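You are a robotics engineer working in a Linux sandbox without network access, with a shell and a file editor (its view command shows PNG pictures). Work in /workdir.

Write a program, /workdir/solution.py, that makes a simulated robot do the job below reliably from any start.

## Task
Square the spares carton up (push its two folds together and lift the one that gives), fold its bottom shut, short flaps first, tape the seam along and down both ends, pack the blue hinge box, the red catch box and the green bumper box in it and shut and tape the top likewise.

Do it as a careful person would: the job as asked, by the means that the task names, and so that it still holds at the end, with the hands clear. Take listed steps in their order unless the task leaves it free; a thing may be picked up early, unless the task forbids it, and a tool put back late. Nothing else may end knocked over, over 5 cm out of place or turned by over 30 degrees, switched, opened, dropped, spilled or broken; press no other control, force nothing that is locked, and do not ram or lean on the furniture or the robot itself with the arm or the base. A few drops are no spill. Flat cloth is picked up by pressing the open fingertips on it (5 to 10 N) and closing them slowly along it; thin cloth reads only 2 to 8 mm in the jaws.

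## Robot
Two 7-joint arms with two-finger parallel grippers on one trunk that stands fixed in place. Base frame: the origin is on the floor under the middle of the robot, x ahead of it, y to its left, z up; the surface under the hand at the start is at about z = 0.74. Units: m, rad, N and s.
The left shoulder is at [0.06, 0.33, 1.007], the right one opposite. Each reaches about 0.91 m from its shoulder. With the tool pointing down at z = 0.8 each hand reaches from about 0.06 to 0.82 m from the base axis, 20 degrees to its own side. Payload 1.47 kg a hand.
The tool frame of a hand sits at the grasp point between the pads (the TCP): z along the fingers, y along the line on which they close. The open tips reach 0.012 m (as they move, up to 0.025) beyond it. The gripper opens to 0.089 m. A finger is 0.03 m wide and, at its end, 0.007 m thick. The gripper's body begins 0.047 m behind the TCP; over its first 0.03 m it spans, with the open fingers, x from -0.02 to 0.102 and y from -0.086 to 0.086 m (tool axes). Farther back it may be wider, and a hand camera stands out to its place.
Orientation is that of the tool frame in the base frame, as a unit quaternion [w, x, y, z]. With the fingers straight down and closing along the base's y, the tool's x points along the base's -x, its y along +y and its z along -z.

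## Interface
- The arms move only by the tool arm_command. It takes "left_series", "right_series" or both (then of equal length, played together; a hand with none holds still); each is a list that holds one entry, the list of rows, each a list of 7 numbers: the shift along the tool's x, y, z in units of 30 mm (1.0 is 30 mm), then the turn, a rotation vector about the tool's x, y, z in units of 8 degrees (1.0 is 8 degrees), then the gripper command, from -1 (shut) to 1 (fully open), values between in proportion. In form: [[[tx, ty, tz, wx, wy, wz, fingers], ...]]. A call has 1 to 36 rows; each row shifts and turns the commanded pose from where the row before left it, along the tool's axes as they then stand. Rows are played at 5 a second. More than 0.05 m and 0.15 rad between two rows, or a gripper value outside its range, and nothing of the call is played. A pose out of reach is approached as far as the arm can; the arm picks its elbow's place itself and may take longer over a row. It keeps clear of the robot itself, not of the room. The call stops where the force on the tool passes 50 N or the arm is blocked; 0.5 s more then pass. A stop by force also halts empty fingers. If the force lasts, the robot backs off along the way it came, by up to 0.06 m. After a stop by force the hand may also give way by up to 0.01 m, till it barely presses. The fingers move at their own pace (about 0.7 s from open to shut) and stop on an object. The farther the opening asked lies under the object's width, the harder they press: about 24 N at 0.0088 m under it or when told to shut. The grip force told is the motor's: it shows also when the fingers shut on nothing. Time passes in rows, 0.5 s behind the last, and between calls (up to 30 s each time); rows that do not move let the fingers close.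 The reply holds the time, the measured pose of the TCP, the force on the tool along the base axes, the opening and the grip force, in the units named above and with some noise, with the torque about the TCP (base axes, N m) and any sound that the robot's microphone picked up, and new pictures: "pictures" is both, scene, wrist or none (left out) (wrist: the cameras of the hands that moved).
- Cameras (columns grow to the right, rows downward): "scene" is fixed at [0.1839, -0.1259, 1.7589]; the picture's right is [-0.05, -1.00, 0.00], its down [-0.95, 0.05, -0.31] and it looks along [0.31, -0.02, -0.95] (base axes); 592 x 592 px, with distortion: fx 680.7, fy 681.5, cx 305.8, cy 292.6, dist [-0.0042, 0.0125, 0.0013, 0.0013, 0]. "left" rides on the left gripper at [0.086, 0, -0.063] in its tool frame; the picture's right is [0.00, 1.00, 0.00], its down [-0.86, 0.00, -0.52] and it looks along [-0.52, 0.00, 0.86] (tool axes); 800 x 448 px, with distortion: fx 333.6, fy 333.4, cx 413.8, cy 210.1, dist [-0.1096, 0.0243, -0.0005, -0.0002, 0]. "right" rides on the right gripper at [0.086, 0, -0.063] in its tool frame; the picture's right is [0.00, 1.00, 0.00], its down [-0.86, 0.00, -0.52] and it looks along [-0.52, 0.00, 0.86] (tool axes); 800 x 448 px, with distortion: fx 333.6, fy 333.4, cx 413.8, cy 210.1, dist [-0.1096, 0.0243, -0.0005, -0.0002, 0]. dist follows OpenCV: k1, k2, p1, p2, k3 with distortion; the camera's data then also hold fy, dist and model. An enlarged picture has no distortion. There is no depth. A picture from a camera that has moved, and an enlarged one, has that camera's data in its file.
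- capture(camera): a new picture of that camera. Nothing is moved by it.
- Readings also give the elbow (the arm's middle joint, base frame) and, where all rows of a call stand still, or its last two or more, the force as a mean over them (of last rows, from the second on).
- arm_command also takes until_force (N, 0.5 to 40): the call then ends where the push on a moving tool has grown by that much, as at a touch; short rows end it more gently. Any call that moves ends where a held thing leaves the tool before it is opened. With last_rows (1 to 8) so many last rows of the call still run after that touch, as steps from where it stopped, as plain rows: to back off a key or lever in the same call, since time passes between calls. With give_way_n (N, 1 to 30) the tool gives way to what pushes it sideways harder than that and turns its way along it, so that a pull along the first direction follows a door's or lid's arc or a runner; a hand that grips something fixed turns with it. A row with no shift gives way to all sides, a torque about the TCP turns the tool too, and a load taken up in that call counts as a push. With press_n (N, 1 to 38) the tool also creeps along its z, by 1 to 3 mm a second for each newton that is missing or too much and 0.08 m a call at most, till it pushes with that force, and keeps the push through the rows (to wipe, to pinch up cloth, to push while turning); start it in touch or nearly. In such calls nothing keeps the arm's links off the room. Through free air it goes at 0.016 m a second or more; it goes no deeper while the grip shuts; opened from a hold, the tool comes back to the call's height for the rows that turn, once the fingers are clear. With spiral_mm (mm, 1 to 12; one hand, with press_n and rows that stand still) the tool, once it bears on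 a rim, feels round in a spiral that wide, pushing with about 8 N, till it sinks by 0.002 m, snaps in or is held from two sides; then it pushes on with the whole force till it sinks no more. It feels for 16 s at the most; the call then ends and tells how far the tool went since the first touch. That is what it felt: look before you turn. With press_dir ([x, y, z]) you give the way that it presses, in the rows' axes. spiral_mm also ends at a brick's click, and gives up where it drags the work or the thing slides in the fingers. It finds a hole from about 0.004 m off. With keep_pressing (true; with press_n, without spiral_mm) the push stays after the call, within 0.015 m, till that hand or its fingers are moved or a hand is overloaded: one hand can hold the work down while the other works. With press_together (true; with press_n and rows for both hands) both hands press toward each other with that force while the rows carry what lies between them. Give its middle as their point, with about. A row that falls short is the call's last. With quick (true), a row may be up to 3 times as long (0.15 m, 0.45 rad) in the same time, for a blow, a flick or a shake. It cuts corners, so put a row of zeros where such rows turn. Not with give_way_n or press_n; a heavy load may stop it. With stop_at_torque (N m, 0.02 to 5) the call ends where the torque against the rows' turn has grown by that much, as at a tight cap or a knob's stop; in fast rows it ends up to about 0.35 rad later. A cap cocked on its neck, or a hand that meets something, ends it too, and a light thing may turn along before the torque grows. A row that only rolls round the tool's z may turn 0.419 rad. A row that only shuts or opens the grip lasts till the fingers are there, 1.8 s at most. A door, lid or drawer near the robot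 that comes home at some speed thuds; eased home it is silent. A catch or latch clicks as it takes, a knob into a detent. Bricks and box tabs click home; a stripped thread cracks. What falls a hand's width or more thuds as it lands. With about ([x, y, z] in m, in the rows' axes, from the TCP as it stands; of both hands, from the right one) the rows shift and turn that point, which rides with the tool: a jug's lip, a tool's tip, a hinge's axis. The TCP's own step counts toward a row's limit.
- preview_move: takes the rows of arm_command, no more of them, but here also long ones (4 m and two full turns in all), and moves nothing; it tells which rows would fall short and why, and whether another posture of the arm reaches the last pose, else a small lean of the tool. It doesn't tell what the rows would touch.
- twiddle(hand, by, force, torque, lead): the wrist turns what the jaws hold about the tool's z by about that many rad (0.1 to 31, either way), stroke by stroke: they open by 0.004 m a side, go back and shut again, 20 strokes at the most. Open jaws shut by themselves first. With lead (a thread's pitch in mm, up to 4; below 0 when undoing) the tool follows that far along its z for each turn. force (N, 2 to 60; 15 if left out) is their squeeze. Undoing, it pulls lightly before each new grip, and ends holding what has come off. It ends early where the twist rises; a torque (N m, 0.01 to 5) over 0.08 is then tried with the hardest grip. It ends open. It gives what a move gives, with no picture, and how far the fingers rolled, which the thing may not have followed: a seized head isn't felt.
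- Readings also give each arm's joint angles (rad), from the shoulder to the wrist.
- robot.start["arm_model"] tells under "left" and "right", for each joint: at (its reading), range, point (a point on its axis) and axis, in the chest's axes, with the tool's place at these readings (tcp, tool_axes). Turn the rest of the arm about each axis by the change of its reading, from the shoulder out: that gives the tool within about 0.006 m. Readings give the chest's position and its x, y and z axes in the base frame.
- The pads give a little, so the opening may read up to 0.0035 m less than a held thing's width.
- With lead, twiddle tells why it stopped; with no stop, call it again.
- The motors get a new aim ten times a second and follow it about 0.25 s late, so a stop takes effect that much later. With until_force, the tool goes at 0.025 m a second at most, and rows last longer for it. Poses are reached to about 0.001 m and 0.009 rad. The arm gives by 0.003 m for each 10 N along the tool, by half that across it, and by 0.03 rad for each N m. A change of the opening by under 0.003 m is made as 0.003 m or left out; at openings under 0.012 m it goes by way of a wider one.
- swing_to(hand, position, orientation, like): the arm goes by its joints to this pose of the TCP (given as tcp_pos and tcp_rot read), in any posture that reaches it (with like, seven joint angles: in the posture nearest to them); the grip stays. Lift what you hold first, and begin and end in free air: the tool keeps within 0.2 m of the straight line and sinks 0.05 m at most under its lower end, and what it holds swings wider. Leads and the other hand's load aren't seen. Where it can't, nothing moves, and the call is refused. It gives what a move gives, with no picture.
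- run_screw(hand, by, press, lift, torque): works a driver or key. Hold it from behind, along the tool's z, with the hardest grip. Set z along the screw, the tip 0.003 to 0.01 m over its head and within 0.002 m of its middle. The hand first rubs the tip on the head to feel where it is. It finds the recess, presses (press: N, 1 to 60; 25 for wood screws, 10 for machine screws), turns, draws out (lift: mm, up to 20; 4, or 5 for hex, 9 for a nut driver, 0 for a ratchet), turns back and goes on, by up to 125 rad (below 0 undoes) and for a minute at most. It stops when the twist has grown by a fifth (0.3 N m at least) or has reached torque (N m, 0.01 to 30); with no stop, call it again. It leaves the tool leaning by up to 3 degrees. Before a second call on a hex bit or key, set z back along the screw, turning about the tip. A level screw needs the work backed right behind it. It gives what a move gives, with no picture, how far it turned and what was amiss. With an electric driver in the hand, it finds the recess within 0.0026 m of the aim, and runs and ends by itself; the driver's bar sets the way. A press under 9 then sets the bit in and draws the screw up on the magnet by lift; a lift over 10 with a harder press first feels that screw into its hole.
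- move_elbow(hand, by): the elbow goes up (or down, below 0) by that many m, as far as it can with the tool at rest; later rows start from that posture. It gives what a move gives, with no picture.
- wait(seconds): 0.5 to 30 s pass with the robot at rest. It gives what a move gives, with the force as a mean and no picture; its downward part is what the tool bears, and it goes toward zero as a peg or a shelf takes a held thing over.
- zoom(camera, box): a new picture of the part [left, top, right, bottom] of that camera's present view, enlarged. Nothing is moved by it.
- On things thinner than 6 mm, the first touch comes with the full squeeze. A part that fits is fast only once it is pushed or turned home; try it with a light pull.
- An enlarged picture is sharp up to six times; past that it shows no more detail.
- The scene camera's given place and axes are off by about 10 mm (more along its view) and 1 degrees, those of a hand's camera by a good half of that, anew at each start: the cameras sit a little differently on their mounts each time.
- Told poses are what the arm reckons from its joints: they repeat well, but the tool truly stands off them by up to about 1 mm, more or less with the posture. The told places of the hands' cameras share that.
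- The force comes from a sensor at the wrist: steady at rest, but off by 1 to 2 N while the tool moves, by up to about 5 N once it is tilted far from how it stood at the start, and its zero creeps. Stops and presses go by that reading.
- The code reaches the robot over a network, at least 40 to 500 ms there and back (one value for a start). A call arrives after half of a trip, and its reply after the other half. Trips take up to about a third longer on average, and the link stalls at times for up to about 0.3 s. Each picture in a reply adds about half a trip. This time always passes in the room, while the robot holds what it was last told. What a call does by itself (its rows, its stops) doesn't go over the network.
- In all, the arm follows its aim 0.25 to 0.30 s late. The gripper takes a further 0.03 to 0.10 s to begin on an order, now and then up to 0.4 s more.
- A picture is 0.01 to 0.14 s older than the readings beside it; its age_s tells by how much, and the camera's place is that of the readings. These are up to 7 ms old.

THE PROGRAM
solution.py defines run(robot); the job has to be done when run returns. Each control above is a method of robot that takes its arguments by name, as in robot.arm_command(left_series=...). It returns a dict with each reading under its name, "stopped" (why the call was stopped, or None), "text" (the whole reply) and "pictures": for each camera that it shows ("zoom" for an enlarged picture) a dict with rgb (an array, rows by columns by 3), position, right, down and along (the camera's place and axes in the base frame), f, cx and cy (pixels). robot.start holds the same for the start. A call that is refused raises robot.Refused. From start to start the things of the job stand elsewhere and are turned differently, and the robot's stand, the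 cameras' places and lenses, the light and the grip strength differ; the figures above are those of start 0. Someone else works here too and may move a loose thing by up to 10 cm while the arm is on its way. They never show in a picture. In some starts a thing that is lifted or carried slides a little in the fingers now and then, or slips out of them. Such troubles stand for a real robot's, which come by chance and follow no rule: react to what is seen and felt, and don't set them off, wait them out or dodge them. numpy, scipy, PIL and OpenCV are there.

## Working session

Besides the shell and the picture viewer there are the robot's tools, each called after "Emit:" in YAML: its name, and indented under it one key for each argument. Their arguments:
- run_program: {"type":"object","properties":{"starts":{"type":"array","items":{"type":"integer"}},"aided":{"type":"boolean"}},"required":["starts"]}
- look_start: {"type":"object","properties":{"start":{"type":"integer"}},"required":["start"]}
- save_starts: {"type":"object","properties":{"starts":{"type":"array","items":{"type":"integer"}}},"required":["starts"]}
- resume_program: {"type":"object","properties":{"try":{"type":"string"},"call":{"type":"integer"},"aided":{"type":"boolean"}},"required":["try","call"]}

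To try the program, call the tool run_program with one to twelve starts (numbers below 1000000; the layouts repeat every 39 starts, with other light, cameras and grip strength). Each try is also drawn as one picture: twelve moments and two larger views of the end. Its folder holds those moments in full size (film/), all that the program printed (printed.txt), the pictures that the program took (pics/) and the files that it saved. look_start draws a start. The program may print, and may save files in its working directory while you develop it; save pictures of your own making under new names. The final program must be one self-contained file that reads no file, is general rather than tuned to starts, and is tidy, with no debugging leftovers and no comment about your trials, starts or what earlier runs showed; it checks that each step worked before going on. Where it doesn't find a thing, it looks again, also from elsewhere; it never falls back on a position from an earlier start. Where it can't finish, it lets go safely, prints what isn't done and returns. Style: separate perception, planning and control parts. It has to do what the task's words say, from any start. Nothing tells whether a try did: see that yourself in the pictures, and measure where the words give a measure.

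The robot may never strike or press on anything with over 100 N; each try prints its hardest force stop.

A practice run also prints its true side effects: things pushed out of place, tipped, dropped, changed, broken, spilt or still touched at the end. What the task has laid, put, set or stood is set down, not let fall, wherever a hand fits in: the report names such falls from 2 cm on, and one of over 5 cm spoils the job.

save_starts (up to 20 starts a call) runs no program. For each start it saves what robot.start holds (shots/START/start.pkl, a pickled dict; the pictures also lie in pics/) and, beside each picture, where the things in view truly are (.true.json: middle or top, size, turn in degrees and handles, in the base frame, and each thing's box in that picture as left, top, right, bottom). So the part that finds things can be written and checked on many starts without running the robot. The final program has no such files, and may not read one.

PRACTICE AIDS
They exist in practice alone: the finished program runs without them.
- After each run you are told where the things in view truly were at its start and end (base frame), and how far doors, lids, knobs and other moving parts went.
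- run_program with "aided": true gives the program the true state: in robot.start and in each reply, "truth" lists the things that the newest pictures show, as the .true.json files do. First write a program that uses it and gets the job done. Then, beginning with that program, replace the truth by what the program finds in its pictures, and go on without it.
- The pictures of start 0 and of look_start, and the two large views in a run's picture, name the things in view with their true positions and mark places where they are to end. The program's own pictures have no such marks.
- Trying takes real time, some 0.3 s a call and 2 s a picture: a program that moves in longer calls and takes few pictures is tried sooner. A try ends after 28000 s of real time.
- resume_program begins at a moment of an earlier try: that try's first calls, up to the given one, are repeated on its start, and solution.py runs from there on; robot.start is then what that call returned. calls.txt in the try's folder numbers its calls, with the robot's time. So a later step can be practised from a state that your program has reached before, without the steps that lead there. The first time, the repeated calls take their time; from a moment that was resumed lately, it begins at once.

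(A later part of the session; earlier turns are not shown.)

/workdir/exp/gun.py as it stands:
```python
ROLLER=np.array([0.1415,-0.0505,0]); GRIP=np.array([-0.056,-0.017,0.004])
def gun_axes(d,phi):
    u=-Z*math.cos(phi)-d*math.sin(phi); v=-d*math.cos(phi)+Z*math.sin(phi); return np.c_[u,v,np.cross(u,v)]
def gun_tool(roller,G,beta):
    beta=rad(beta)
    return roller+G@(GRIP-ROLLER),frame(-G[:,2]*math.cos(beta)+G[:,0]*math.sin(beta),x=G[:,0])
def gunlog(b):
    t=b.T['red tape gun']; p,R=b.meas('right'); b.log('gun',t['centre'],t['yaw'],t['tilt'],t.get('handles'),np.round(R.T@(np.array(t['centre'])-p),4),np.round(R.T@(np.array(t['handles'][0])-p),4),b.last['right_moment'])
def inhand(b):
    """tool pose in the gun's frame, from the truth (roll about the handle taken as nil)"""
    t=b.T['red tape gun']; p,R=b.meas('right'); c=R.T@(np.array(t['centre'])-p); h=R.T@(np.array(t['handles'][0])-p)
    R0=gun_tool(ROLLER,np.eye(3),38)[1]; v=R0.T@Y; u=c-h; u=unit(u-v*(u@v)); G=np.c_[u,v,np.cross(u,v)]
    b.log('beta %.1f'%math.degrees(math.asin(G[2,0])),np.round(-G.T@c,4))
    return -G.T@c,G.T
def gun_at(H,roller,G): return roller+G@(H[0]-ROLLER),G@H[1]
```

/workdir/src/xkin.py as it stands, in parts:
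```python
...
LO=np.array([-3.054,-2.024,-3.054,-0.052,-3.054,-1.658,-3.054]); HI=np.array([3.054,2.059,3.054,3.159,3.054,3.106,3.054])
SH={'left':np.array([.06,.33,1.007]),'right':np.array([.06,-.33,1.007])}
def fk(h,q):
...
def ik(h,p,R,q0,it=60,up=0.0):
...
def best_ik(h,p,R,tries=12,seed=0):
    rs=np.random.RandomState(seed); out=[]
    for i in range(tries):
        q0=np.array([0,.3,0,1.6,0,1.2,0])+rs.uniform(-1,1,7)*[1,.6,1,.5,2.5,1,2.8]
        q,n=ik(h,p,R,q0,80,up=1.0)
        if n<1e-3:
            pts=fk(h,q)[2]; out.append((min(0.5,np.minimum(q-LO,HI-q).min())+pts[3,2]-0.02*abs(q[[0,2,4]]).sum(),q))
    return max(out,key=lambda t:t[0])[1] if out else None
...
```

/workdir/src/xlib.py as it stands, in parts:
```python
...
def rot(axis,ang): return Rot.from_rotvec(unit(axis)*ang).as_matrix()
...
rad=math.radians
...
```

```bash
cd /workdir; cat > tools/t3.py <<'EOF'
import sys; exec(open('src/xlib.py').read()); exec(open('src/xkin.py').read()); exec(open('exp/gun.py').read())
GRIP=np.array([-0.060,-0.017,0.002])
def path(c,d,top):
    out=[]
    for s,z,phi in ((-.135,-.05,0),(-.112,0,0),(-.125,.065,10),(-.09,.065,20),(-.09,.01,20),(0,.01,40),(.095,.01,58),(.125,0,58),(.112,-.05,58),(.125,-.04,30)):
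        out.append(gun_tool(np.r_[c,top+z]+d*s,gun_axes(d,rad(phi)),47))
    return out
for yaw in (-110,-120,-130,-140,-150):
    d=rot(Z,rad(yaw))@X; print('yaw',yaw)
    for x in (.46,.50,.54):
        row=''
        for y in (-.2,-.15,-.1,-.05):
            far=0; near=9; mar=9
            for top in (.914,.852):
                P=path([x,y],d,top); q=best_ik('right',*P[5],tries=5)
                for seq in (P[5::-1],P[5:]):
                    qq=q
                    for p,R in seq:
                        qq,n=ik('right',p,R,qq,40,up=.5); w=np.linalg.norm(fk('right',qq)[2][5]-SH['right'])
                        far=max(far,w+n); near=min(near,w); mar=min(mar,np.delete(np.minimum(qq-LO,HI-qq),3).min())
            row+=f' | {y:.2f}: far {far:.3f} near {near:.2f} lim {mar:.2f}'
        print(x,row)
EOF
python3 tools/t3.py; python3 - <<'EOF'
import pickle
for r in ('014_start9','015_start9','016_start9'):
    try:
        H=pickle.load(open(f'/workdir/runs/{r}/hist.pkl','rb'))
        print(r,sorted({t['now'] for h in H for t in h.get('truth') or [] if t['name'].endswith('left wall')}))
    except Exception as e: print(e)
EOF
```

```text
yaw -110
0.46  | -0.20: far 0.667 near 0.50 lim 0.68 | -0.15: far 0.678 near 0.47 lim 0.74 | -0.10: far 0.690 near 0.44 lim 0.77 | -0.05: far 0.695 near 0.42 lim 0.82
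0.5  | -0.20: far 0.706 near 0.53 lim 0.75 | -0.15: far 0.708 near 0.50 lim 0.72 | -0.10: far 0.737 near 0.48 lim 0.79 | -0.05: far 0.739 near 0.45 lim 0.91
0.54  | -0.20: far 0.746 near 0.56 lim 0.71 | -0.15: far 0.757 near 0.53 lim 0.80 | -0.10: far 0.772 near 0.51 lim 0.85 | -0.05: far 0.784 near 0.49 lim 0.92
yaw -120
0.46  | -0.20: far 0.656 near 0.44 lim 0.87 | -0.15: far 0.674 near 0.40 lim 0.94 | -0.10: far 0.691 near 0.37 lim 0.87 | -0.05: far 0.707 near 0.35 lim 0.91
0.5  | -0.20: far 0.684 near 0.46 lim 0.72 | -0.15: far 0.694 near 0.43 lim 0.78 | -0.10: far 0.700 near 0.40 lim 0.83 | -0.05: far 0.733 near 0.38 lim 0.82
0.54  | -0.20: far 0.724 near 0.49 lim 0.75 | -0.15: far 0.733 near 0.46 lim 0.75 | -0.10: far 0.750 near 0.44 lim 1.03 | -0.05: far 0.764 near 0.41 lim 0.94
yaw -130
0.46  | -0.20: far 0.648 near 0.37 lim 0.90 | -0.15: far 0.655 near 0.33 lim 0.93 | -0.10: far 0.675 near 0.30 lim 0.95 | -0.05: far 0.689 near 0.27 lim 0.87
0.5  | -0.20: far 0.691 near 0.40 lim 0.88 | -0.15: far 0.700 near 0.36 lim 0.93 | -0.10: far 0.710 near 0.33 lim 0.91 | -0.05: far 0.721 near 0.30 lim 0.87
0.54  | -0.20: far 0.718 near 0.42 lim 0.84 | -0.15: far 0.724 near 0.39 lim 0.83 | -0.10: far 0.740 near 0.36 lim 0.81 | -0.05: far 0.732 near 0.34 lim 0.78
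yaw -140
0.46  | -0.20: far 0.636 near 0.30 lim 1.09 | -0.15: far 0.641 near 0.26 lim 1.13 | -0.10: far 0.649 near 0.22 lim 1.09 | -0.05: far 0.665 near 0.19 lim 1.00
0.5  | -0.20: far 0.673 near 0.32 lim 1.03 | -0.15: far 0.682 near 0.28 lim 0.89 | -0.10: far 0.691 near 0.25 lim 0.79 | -0.05: far 0.699 near 0.22 lim 0.91
0.54  | -0.20: far 0.710 near 0.35 lim 0.88 | -0.15: far 0.717 near 0.31 lim 0.88 | -0.10: far 0.724 near 0.28 lim 0.87 | -0.05: far 0.731 near 0.26 lim 0.84
yaw -150
0.46  | -0.20: far 0.621 near 0.23 lim 1.08 | -0.15: far 0.624 near 0.19 lim 1.05 | -0.10: far 0.630 near 0.16 lim 0.92 | -0.05: far 0.640 near 0.13 lim 0.62
0.5  | -0.20: far 0.652 near 0.25 lim 1.00 | -0.15: far 0.657 near 0.21 lim 0.94 | -0.10: far 0.662 near 0.18 lim 1.06 | -0.05: far 0.683 near 0.14 lim 0.85
0.54  | -0.20: far 0.695 near 0.27 lim 0.98 | -0.15: far 0.696 near 0.23 lim 0.96 | -0.10: far 0.701 near 0.20 lim 0.75 | -0.05: far 0.696 near 0.18 lim 0.81
014_start9 [2.0]
015_start9 [2.0]
016_start9 [2.0]
```

```bash
cd /workdir; python3 - <<'EOF'
import pickle,glob,re,collections
seen=collections.Counter(); ex={}
for f in glob.glob('runs/*/hist.pkl'):
    for h in pickle.load(open(f,'rb')):
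        for l in h.get('text','').split('\n'):
            if l.startswith(('left_','right_','chest','clock')) or not l: continue
            k=re.sub(r'-?[\d.]+','#',l); seen[k]+=1; ex[k]=(l,h['stopped'],[x for x in h if not x.startswith(('left_','right_'))])
for k,n in seen.most_common(30): print(n,ex[k][0][:330],'||',ex[k][1])
h=pickle.load(open('runs/037_start1/hist.pkl','rb'))[16]
print({k:v for k,v in h.items() if k not in('truth','text')})
print(pickle.load(open('shots/1/start.pkl','rb'))['arm_model']['right'])
EOF
```

```text
569 right joints allow a turn about the tool's z of: [2.618, -3.491] || None
175 left joints allow a turn about the tool's z of: [1.222, -6.283] || None
144 2.17 times; it has an f, cx and cy of its own || None
39 taken || None
27 heard: rip || None
22 right hand out of reach, approached as far as the arm can: row 1 (row 1: joint 7 at its end (1 is at the shoulder); short by 0.01 m and 0.07 rad) || None
14 stopped in row 3 (left hand): the held thing left the tool; the commanded pose is now the measured one || stopped in row 3 (left hand): the held thing left the tool; the commanded pose is now the measured one
8 stops so far: 4, the hardest at 67 N || stopped in row 5 (left hand): the force on the tool passed its limit at 66 N (the readings are from after the stop); the commanded pose is now the measured one
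7 heard: rip, rip || None
5 heard: snap || None
5 right hand out of reach, approached as far as the arm can: row 8 (row 8: the arm is stretched; short by 0.006 m and 0.035 rad) || None
4 stopped in row 3 (right hand): the held thing left the tool; the commanded pose is now the measured one || stopped in row 3 (right hand): the held thing left the tool; the commanded pose is now the measured one
4 stopped in row 5 (left hand): the force on the tool passed its limit at 66 N (the readings are from after the stop); the commanded pose is now the measured one || stopped in row 5 (left hand): the force on the tool passed its limit at 66 N (the readings are from after the stop); the commanded pose is now the measured one
2 stopped in row 9 (right hand): the force on the tool passed its limit at 55 N (the readings are from after the stop); the commanded pose is now the measured one || stopped in row 9 (right hand): the force on the tool passed its limit at 55 N (the readings are from after the stop); the commanded pose is now the measured one
2 left hand out of reach, approached as far as the arm can: row 1 (row 1: joint 7 at its end (1 is at the shoulder); short by 0.004 m and 0.017 rad) || None
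1 stopped in row 6 (left hand): the force on the tool changed by as much as was asked; the commanded pose now lies on the row's line, as far along as the tool got || stopped in row 6 (left hand): the force on the tool changed by as much as was asked; the commanded pose now lies on the row's line, as far along as the tool got
1 stopped in row 6 (right hand): the force on the tool changed by as much as was asked; the commanded pose now lies on the row's line, as far along as the tool got || stopped in row 6 (right hand): the force on the tool changed by as much as was asked; the commanded pose now lies on the row's line, as far along as the tool got
1 heard: thud, thud, thud || stopped in row 5 (right hand): the held thing left the tool; the commanded pose is now the measured one
1 left hand out of reach, approached as far as the arm can: row 12 (row 12: the arm would meet the other arm; short by 0.002 m and 0.07 rad) || None
1 heard: snap, thud || stopped in row 9 (right hand): the held thing left the tool; the commanded pose is now the measured one
{'stopped': None, 'clock': 299.7, 'left_tcp_pos': [0.3949, -0.1368, 0.9342], 'left_tcp_rot': [0.321, 0.851, 0.39, 0.147], 'left_ft_force': [0.9, 1.2, 20.3], 'left_mean force': [0.97, 1.1, 20.34], 'left_moment': [-0.09, -0.04, -0.01], 'left_finger_gap': 0.0, 'left_gripper_force': 17.2, 'left_joint angles': [0.304, 0.143, 0.595, 2.232, -1.203, 0.194, 2.852], 'left_elbow': [0.1319, 0.2769, 1.2909], 'right_tcp_pos': [0.4506, -0.1659, 1.1252], 'right_tcp_rot': [-0.276, 0.889, -0.252, -0.263], 'right_ft_force': [-0.6, 0.0, 4.5], 'right_mean force': [-0.56, -0.22, 4.34], 'right_moment': [0.55, -0.22, -0.15], 'right_finger_gap': 0.022, 'right_gripper_force': 20.5, 'right_joint angles': [-0.098, -0.007, 0.096, 1.733, 0.693, 1.789, 0.572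], 'right_elbow': [0.1101, -0.3299, 1.3], "right joints allow a turn about the tool's z of": [2.443, -3.491], 'chest position': [-0.0003, 0.0002, 1.0073], 'chest axes': [[1.0, 0.0, 0.0003], [0.0, 1.0, -0.0002], [-0.0003, 0.0002, 1.0]], 'heard': 'rip'}
{'at': [1.39766, -0.58451, -0.83339, 2.17014, -0.42848, 1.40359, -2.41082], 'range': [[-3.05433, 3.05433], [-2.02458, 2.05949], [-3.05433, 3.05433], [-0.05236, 3.15905], [-3.05433, 3.05433], [-1.65806, 3.10669], [-3.05433, 3.05433]], 'point': [[0.06, -0.33, 0.0], [0.06, -0.33, 0.0], [0.0322, -0.4893, 0.2444], [0.0755, -0.467, 0.2638], [0.3574, -0.258, 0.2772], [0.3574, -0.258, 0.2772], [0.4143, -0.2073, 0.1804]], 'axis': [[0.0, 0.0, 1.0], [-0.9851, 0.1722, 0.0], [-0.095, -0.5436, 0.834], [-0.556, 0.7239, 0.4085], [0.7354, 0.6574, -0.1641], [-0.6667, 0.7454, -0.0015], [0.0026, 0.0004, -1.0]], 'slides': [False, False, False, False, False, False, False], 'tcp': [0.4147, -0.2072, 0.0306], 'tool_axes': [[-1.0, 0.001, -0.0026], [0.001, 1.0, 0.0004], [0.0026, 0.0004, -1.0]]}
```

```bash
cd /workdir
mkdir -p prog; cat > prog/p0_base.py <<'EOF'
"""Squares a flat carton up, shuts and tapes its bottom, packs three boxes and shuts and tapes its top.

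The parts of this file: geometry and the shapes of things, perception (the two hand cameras),
planning (poses and paths), control (the arms), and the job itself.
"""
import math
import re
from dataclasses import dataclass, field, replace
from math import cos, pi, radians as rad, sin

import cv2
import numpy as np
from scipy.spatial.transform import Rotation


class Failure(Exception):
    """A step could not be done."""


# ======================================================================================
# Geometry
# ======================================================================================

X, Y, Z = np.eye(3)
HANDS = ("left", "right")
SIDE = {"left": -1, "right": 1}  # the end or side of the carton at which each hand works
TABLE = 0.74


def norm(v):
    return float(np.linalg.norm(v))


def unit(v):
    return np.asarray(v, float) / norm(v)


def level(heading):
    """The horizontal unit vector with this heading."""
    return np.array([cos(heading), sin(heading), 0.0])


def on_table(xy, height=0.0):
    return np.array([xy[0], xy[1], TABLE + height])


def wrap(angle, period=2 * pi):
    return (angle + period / 2) % period - period / 2


def rotation(vector):
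    return cv2.Rodrigues(np.asarray(vector, float))[0]


def rotation_vector(matrix):
    return Rotation.from_matrix(matrix).as_rotvec()


def frame(z, x):
    """Axes with this z, and with x as near as can be to the one given."""
    z = unit(z)
    x = unit(x - z * (x @ z))
    return np.column_stack([x, np.cross(z, x), z])


def leaning(ahead, lean, camera=None):
    """Axes of a hand that points down, its tips leading toward `ahead`; the camera trails unless told."""
    return frame(ahead * sin(lean) - Z * cos(lean), -ahead if camera is None else camera)


@dataclass(frozen=True)
class Pose:
    """Place and axes of a TCP, and the opening of the jaws (None: as they are)."""
    p: np.ndarray
    R: np.ndarray
    gap: float = None

    def moved(self, shift):
        return replace(self, p=self.p + shift)

    def backed(self, distance):
        return self.moved(-self.R[:, 2] * distance)

    def at_height(self, z):
        return self.moved(Z * (z - self.p[2]))

    def opened(self, gap):
        return replace(self, gap=gap)


# ======================================================================================
# Shapes of the hand and of the things
# ======================================================================================

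OPEN, SHUT = 0.0887, 0.0
FINGER_HALF_WIDTH = 0.0155
FINGER_THICKNESS = 0.0075
CAMERA_PLACE = np.array([0.086, 0.0, -0.063])
CAMERA_PITCH = rad(31)


def tip_reach(gap):
    """How far the fingertips stand beyond the TCP; they swing on links as the jaws open."""
    return math.sqrt(0.055 ** 2 - (gap / 2 - 0.0082) ** 2) - 0.030


def fingertips_at(point, axes, gap, x=0.0, y=0.0):
    """The pose that puts the spot (x, y) of the plane of the fingertips at `point`."""
    return Pose(point - axes @ [x, y, tip_reach(gap)], axes, gap)


@dataclass(frozen=True)
class Block:
    """A cuboid: its middle, its axes as columns and its half sizes."""
    middle: np.ndarray
    axes: np.ndarray
    half: np.ndarray


CARD = 0.0035
LENGTH, WIDTH = 0.200, 0.140  # inside the carton
LONG_WALL, SHORT_WALL = 0.101, 0.094  # heights, from crease to crease
FLAP = 0.071
FLAP_INSET = 0.004
LYING, BOTTOM_UP, UPRIGHT = "lying", "bottom up", "upright"
LONG_FLAPS, SHORT_FLAPS = [0, 2], [1, 3]  # among the flaps of the upper (or far) end


@dataclass(frozen=True)
class Carton:
    """The carton. `xy` is its axis when it stands, and the middle of its lowest wall when it lies.

    `corner` is the angle at its folds (near 0: flat). `flaps` holds the angles (0: open, pi/2: shut)
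    of the four flaps at its upper end, or the end left of `heading` when it lies, then of the other four.
    """
    stance: str
    xy: np.ndarray
    heading: float
    corner: float = pi / 2
    flaps: np.ndarray = field(default_factory=lambda: np.zeros(8))

    @property
    def along(self):
        return level(self.heading)

    @property
    def across(self):
        return level(self.heading + pi / 2)

    @property
    def middle(self):
        if self.stance == LYING:
            slant = self.along * cos(self.corner) + Z * sin(self.corner)
            return on_table(self.xy, CARD) + slant * WIDTH / 2
        return on_table(self.xy, LONG_WALL / 2 + (FLAP if self.stance == BOTTOM_UP else CARD / 2))

    @property
    def top(self):
        """The middle of the upper face of the standing carton, once that is shut."""
        return self.middle + Z * (LONG_WALL + CARD) / 2

    def parameters(self):
        return np.r_[self.xy, self.heading, self.corner, self.flaps]

    def with_parameters(self, v):
        return replace(self, xy=v[:2], heading=v[2], corner=v[3], flaps=v[4:])

    def blocks(self):
        along, middle = self.along, self.middle
        inward, axis = (Z, self.across) if self.stance == LYING else (self.across, Z)
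        slant = along * cos(self.corner) + inward * sin(self.corner)
        end_normal = along * sin(self.corner) - inward * cos(self.corner)
        walls = ((-slant * WIDTH / 2, along, -inward, LENGTH, LONG_WALL),
                 (along * LENGTH / 2, slant, end_normal, WIDTH, SHORT_WALL),
                 (slant * WIDTH / 2, along, inward, LENGTH, LONG_WALL),
                 (-along * LENGTH / 2, slant, -end_normal, WIDTH, SHORT_WALL))
        blocks = []
        for i, (offset, run, outward, length, height) in enumerate(walls):
            wall = middle + offset + outward * CARD / 2
            blocks.append(Block(wall, np.column_stack([run, outward, axis]), np.array([length, CARD, height]) / 2))
            for end, angle in ((axis, self.flaps[i]), (-axis, self.flaps[4 + i])):
                way, face = end * cos(angle) - outward * sin(angle), outward * cos(angle) + end * sin(angle)
                blocks.append(Block(wall + end * height / 2 + way * FLAP / 2, np.column_stack([run, face, way]),
                                    np.array([length - 2 * FLAP_INSET, CARD, FLAP]) / 2))
        return blocks


BOX_SIZES = {"blue": (0.095, 0.052, 0.036), "red": (0.075, 0.048, 0.038), "green": (0.060, 0.040, 0.028)}


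@dataclass(frozen=True)
class Box:
    """A box on the table; `size` is its length (along `heading`), width and height as it lies."""
    colour: str
    xy: np.ndarray
    heading: float
    size: tuple

    def parameters(self):
        return np.r_[self.xy, self.heading]

    def with_parameters(self, v):
        return replace(self, xy=v[:2], heading=v[2])

    def blocks(self):
        return [Block(on_table(self.xy, self.size[2] / 2), rotation(Z * self.heading), np.array(self.size) / 2)]


# The tape gun's own axes: x from the handle to the nose, z along the roller, origin in its middle.
GUN_HALF_THICKNESS = 0.029
GUN_ROLLER = np.array([0.1415, -0.0505, 0.0])
GUN_GRIP = np.array([-0.058, -0.017, 0.003])
GUN_HANDLE_WIDTH = 0.022
ROLLER_RADIUS = 0.012


@dataclass(frozen=True)
class Gun:
    """The tape gun as it lies on its side."""
    xy: np.ndarray
    heading: float
EOF
cat > prog/p3_control.py <<'EOF'


# ======================================================================================
# Control
# ======================================================================================

ROW_SECONDS, ROW_SHIFT, ROW_TURN, MOST_ROWS = 0.2, 0.03, rad(8), 36


class Arms:
    """Moves the two hands along paths given in the base frame, and keeps the latest readings."""

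    def __init__(self, robot):
        self.robot = robot
        self.readings = {}
        self.sounds = []
        self._note(robot.start)
        self.models = {hand: ArmModel(robot.start, hand) for hand in HANDS}
        self.aim = {hand: self.pose(hand).opened(min(self.gap(hand), OPEN)) for hand in HANDS}

    # ---- readings

    def _note(self, reply):
        self.readings.update(reply)
        self.sounds += [sound.strip() for sound in (reply.get("heard") or "").split(",") if sound]
        return reply

    def pose(self, hand):
        w, x, y, z = self.readings[hand + "_tcp_rot"]
        return Pose(np.array(self.readings[hand + "_tcp_pos"]), Rotation.from_quat([x, y, z, w]).as_matrix())

    def force(self, hand):
        return np.array(self.readings[hand + "_ft_force"])

    def gap(self, hand):
        return self.readings[hand + "_finger_gap"]

    def joints(self, hand):
        return np.array(self.readings[hand + "_joint angles"])

    def heard(self, sound):
        """How often this sound has been heard so far."""
        return self.sounds.count(sound)

    def picture(self, hand):
        return self._note(self.robot.capture(camera=hand))["pictures"][hand]

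    def wait(self, seconds):
        self._note(self.robot.wait(seconds=seconds))

    # ---- motion

    def settle(self, *hands):
        """Takes the measured poses as the commanded ones: for hands that rest in free air."""
        for hand in hands:
            self.aim[hand] = self.pose(hand).opened(self.aim[hand].gap)

    def _rows(self, hand, poses):
        rows = []
        for pose in poses:
            last = self.aim[hand]
            self.aim[hand] = pose = pose.opened(last.gap if pose.gap is None else pose.gap)
            shift = last.R.T @ (pose.p - last.p) / ROW_SHIFT
            turn = rotation_vector(last.R.T @ pose.R) / ROW_TURN
            rows.append([*shift.tolist(), *turn.tolist(), float(np.clip(2 * pose.gap / OPEN - 1, -1, 1))])
        return rows

    def _play(self, paths, **options):
        """Plays one pose a row. Returns None, or why it ended early: "touch", "reach" or "blocked"."""
        row, count = 0, len(next(iter(paths.values())))
        while row < count:
            series = {hand + "_series": [self._rows(hand, path[row:row + MOST_ROWS])] for hand, path in paths.items()}
            reply = self._note(self.robot.arm_command(pictures="none", **series, **options))
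            stopped = reply["stopped"]
            if not stopped and "out of reach" not in reply["text"]:
                row += MOST_ROWS
                continue
            self.settle(*paths)
            if not stopped:
                return "reach"
            if "left the tool" not in stopped:
                return "touch" if "as much as was asked" in stopped else "blocked"
            # This is also told when fingers merely cease to press on something; loads are checked by the gap.
            row += max(int(re.search(r"row (\d+)", stopped).group(1)) - 1, 0)
        return None

    def attempt(self, paths, speed=0.15, spin=0.6, hold=2, **options):
        """Goes through each hand's waypoints, the hands in step. Returns None, or why it ended early."""
        paths = {hand: path if isinstance(path, list) else [path] for hand, path in paths.items()}
        rows = {hand: [] for hand in paths}
        here = {hand: self.aim[hand] for hand in paths}
        for i in range(max(map(len, paths.values()))):
            there = {hand: path[min(i, len(path) - 1)] for hand, path in paths.items()}
            turns = {hand: rotation_vector(here[hand].R.T @ there[hand].R) for hand in paths}
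            seconds = max(max(norm(there[hand].p - here[hand].p) / speed, norm(turns[hand]) / spin) for hand in paths)
            steps = max(1, math.ceil(seconds / ROW_SECONDS))
            for hand in paths:
                a, b = here[hand], there[hand]
                rows[hand] += [Pose(a.p + (b.p - a.p) * s, a.R @ rotation(turns[hand] * s), b.gap)
                               for s in np.arange(1, steps + 1) / steps]
            here = there
        return self._play({hand: path + path[-1:] * hold for hand, path in rows.items()}, **options)

    def move(self, paths, **options):
        """As `attempt`, for paths that have to be followed to their end."""
        why = self.attempt(paths, **options)
        if why:
            raise Failure(f"the {' and '.join(paths)} hand stopped short ({why})")

    def touch(self, hand, goal, force=3.0, speed=0.025):
        """Goes toward `goal` until the hand meets something. Tells whether it did."""
        why = self.attempt({hand: goal}, speed=speed, hold=0, until_force=force)
        if why == "reach":
            raise Failure(f"the {hand} hand cannot reach far enough")
        return why is not None

    def set_gap(self, hand, gap):
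        self._play({hand: [self.aim[hand].opened(gap)] * 3})

    def travel(self, goals):
        """Goes straight through free air, each wrist turning the way round that its joints allow."""
        paths = {hand: self.models[hand].transit(self.joints(hand), self.aim[hand], goal)
                 for hand, goal in goals.items()}
        count = max(map(len, paths.values()))
        why = self._play({hand: path + path[-1:] * (count + 2 - len(path)) for hand, path in paths.items()})
        if why == "blocked":
            raise Failure("a hand met something on its way")
        for hand, goal in goals.items():
            if why:
                self.swing(hand, goal)
            self.settle(hand)

    def swing(self, hand, goal):
        """Goes to `goal` by the joints, into the arm's usual posture."""
        x, y, z, w = Rotation.from_matrix(goal.R).as_quat().tolist()
        like, _ = self.models[hand].posture(goal)
        try:
            self._note(self.robot.swing_to(hand=hand, position=goal.p.tolist(), orientation=[w, x, y, z],
                                           like=like.tolist()))
        except self.robot.Refused as refusal:
            raise Failure(f"the {hand} arm finds no way: {refusal}") from None
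        self.settle(hand)
        self.move({hand: goal})
        self.settle(hand)
EOF
python3 - <<'EOF'
import pickle,numpy as np,json
for i in range(39):
    s=pickle.load(open(f'/workdir/shots/{i}/start.pkl','rb'))
    if i%4==0: print(i,s['left_tcp_pos'],s['right_tcp_pos'],np.round(s['left_joint angles'],1),np.round(s['right_joint angles'],1),s['chest position'])
A=np.array([[*s['left_tcp_pos'],*s['right_tcp_pos'],*s['chest position']] for s in [pickle.load(open(f'/workdir/shots/{i}/start.pkl','rb')) for i in range(39)]]); print(A.min(0),A.max(0))
h=pickle.load(open('/workdir/runs/037_start1/hist.pkl','rb'))[16]
for t in h['truth']: print(t)
EOF
```

```text
0 [0.3831, 0.0804, 1.0822] [0.4065, -0.2203, 1.068] [ 0.7 -0.2 -0.   2.  -0.   1.4 -2.5] [ 1.4 -0.6 -0.8  2.1 -0.4  1.5 -2.4] [0.0001, -0.0, 1.0069]
4 [0.4557, 0.0804, 1.0443] [0.3663, -0.283, 1.079] [ 0.5 -0.   0.1  1.9  0.   1.3 -2.6] [ 1.2 -0.8 -0.7  2.2 -0.5  1.6 -2.4] [0.0001, 0.0001, 1.0069]
8 [0.4364, 0.1534, 1.0126] [0.547, -0.3801, 0.9726] [ 0.7 -0.2 -0.2  2.1 -0.1  1.2 -2.7] [ 1.7 -0.7 -1.5  1.9 -0.7  1.3 -2.7] [0.0001, 0.0002, 1.0072]
12 [0.4257, 0.1822, 1.0637] [0.4355, -0.156, 1.036] [ 0.7 -0.3 -0.3  2.1 -0.1  1.4 -2.7] [ 1.4 -0.4 -0.9  2.1 -0.3  1.3 -2.5] [-0.0001, 0.0001, 1.0071]
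16 [0.4158, 0.2027, 1.0673] [0.5461, -0.267, 1.0073] [ 0.7 -0.4 -0.3  2.1 -0.1  1.4 -2.7] [-1.2  0.5  1.6  1.8 -0.5  1.3 -2.6] [-0.0, -0.0, 1.007]
20 [0.5594, 0.1854, 0.9794] [0.3995, -0.2339, 1.0563] [ 2.3 -0.7 -1.6  1.8 -0.7  1.4 -2.4] [ 1.3 -0.7 -0.8  2.2 -0.4  1.5 -2.4] [0.0, 0.0001, 1.0072]
24 [0.3658, 0.1404, 1.082] [0.417, -0.201, 1.0299] [ 1.1 -0.4 -0.4  2.1 -0.2  1.5 -2.4] [ 1.4 -0.6 -0.8  2.2 -0.4  1.4 -2.4] [-0.0001, -0.0003, 1.0069]
28 [0.3465, 0.6096, 1.0475] [0.4782, -0.2378, 1.0069] [-0.9 -0.3  0.1  2.1  0.   1.3  2.3] [ 1.2 -0.3 -0.9  2.1 -0.2  1.2 -2.7] [0.0001, -0.0002, 1.007]
32 [0.4826, 0.6267, 0.987] [0.4442, -0.2944, 1.0254] [-0.3  0.2 -0.3  1.8  0.1  1.2  2.5] [ 1.2 -0.5 -0.9  2.2 -0.4  1.4 -2.7] [0.0001, 0.0, 1.007]
36 [0.4809, 0.3132, 1.0426] [0.4398, -0.1434, 1.0316] [ 1.3 -0.4 -1.   2.  -0.4  1.4 -2.8] [ 1.5 -0.3 -0.9  2.  -0.2  1.3 -2.5] [-0.0, 0.0, 1.0069]
[ 3.4650e-01  8.0400e-02  9.7430e-01  3.6630e-01 -3.8010e-01  9.7260e-01
 -2.0000e-04 -3.0000e-04  1.0068e+00] [ 6.2300e-01  6.2670e-01  1.0822e+00  6.1810e-01 -6.9600e-02  1.0828e+00
  2.0000e-04  2.0000e-04  1.0073e+00]
{'name': 'spares carton', 'centre': [0.387, -0.129, 0.861], 'size': [0.2, 0.101, 0.004], 'yaw': -130.0, 'tilt': 90, 'foot_top_z': [0.811, 0.912]}
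{'name': 'blue hinge box', 'centre': [0.642, 0.242, 0.758], 'size': [0.095, 0.052, 0.036], 'yaw': -125.0, 'tilt': 0, 'foot_top_z': [0.74, 0.776]}
{'name': 'red catch box', 'centre': [0.759, 0.272, 0.759], 'size': [0.075, 0.048, 0.038], 'yaw': 149.0, 'tilt': 0, 'foot_top_z': [0.74, 0.778]}
{'name': 'green bumper box', 'centre': [0.694, 0.061, 0.754], 'size': [0.06, 0.04, 0.028], 'yaw': 129.0, 'tilt': 0, 'foot_top_z': [0.74, 0.768]}
{'name': 'spares carton front bottom flap', 'centre': [0.414, -0.151, 0.912], 'handles': [[0.456, -0.144, 0.912]], 'moves': 'turns', 'axis': [0.64, 0.77, 0.0], 'pivot': [0.387, -0.129, 0.912], 'now': 90.3, 'shut_open': [90.0, 0.0]}
{'name': 'red tape gun', 'centre': [0.474, -0.136, 1.075], 'size': [0.307, 0.125, 0.058], 'yaw': 50.0, 'tilt': 90, 'foot_top_z': [0.91, 1.241], 'handles': [[0.442, -0.175, 1.156]]}
{'name': 'spares carton left bottom flap', 'centre': [0.481, -0.125, 0.908], 'handles': [[0.479, -0.16, 0.908]], 'moves': 'turns', 'axis': [0.74, -0.67, 0.0], 'pivot': [0.505, -0.098, 0.908], 'now': 90.0, 'shut_open': [90.0, 0.0]}
{'name': 'spares carton right bottom flap', 'centre': [0.399, -0.229, 0.908], 'handles': [[0.401, -0.194, 0.908]], 'moves': 'turns', 'axis': [-0.74, 0.67, 0.0], 'pivot': [0.375, -0.255, 0.908], 'now': 90.0, 'shut_open': [90.0, 0.0]}
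{'name': 'spares carton back bottom flap', 'centre': [0.466, -0.202, 0.912], 'handles': [[0.424, -0.21, 0.912]], 'moves': 'turns', 'axis': [-0.64, -0.77, 0.0], 'pivot': [0.493, -0.225, 0.912], 'now': 90.3, 'shut_open': [90.0, 0.0]}
{'name': 'spares carton left wall', 'centre': [0.505, -0.098, 0.861], 'moves': 'turns', 'axis': [0.0, 0.0, 1.0], 'pivot': [0.556, -0.147, 0.861], 'now': 87.2, 'shut_open': [90.0, 0.0]}
{'name': 'spares carton right wall', 'centre': [0.375, -0.256, 0.861], 'moves': 'turns', 'axis': [0.0, 0.0, 1.0], 'pivot': [0.324, -0.207, 0.861], 'now': 87.2, 'shut_open': [90.0, 0.0]}
{'name': 'spares carton back wall', 'centre': [0.493, -0.225, 0.861], 'moves': 'turns', 'axis': [0.0, 0.0, 1.0], 'pivot': [0.428, -0.301, 0.861], 'now': 92.8, 'shut_open': [90.0, 0.0]}
{'name': 'spares carton front top flap', 'centre': [0.386, -0.128, 0.775], 'handles': [[0.386, -0.128, 0.748]], 'moves': 'turns', 'axis': [-0.64, -0.77, 0.0], 'pivot': [0.387, -0.129, 0.811], 'now': -0.8, 'shut_open': [90.0, 0.0]}
```

```bash
cd /workdir; ls; ls prog tools exp src
```

```text
__pycache__
exp
out
pics
prog
runs
shots
solution.py
src
start0
tools
exp:
c1.py
cart.py
e1.py
e10.py
e11.py
e2.py
e3.py
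e4.py
e5.py
e6.py
e7.py
e8.py
e9.py
gun.py

prog:
p0_base.py
p3_control.py

src:
xkin.py
xlib.py

tools:
b.sh
g.py
hand.py
inhand.py
k0.py
l.sh
m.py
rect.py
s.sh
t1.py
t2.py
t3.py
```

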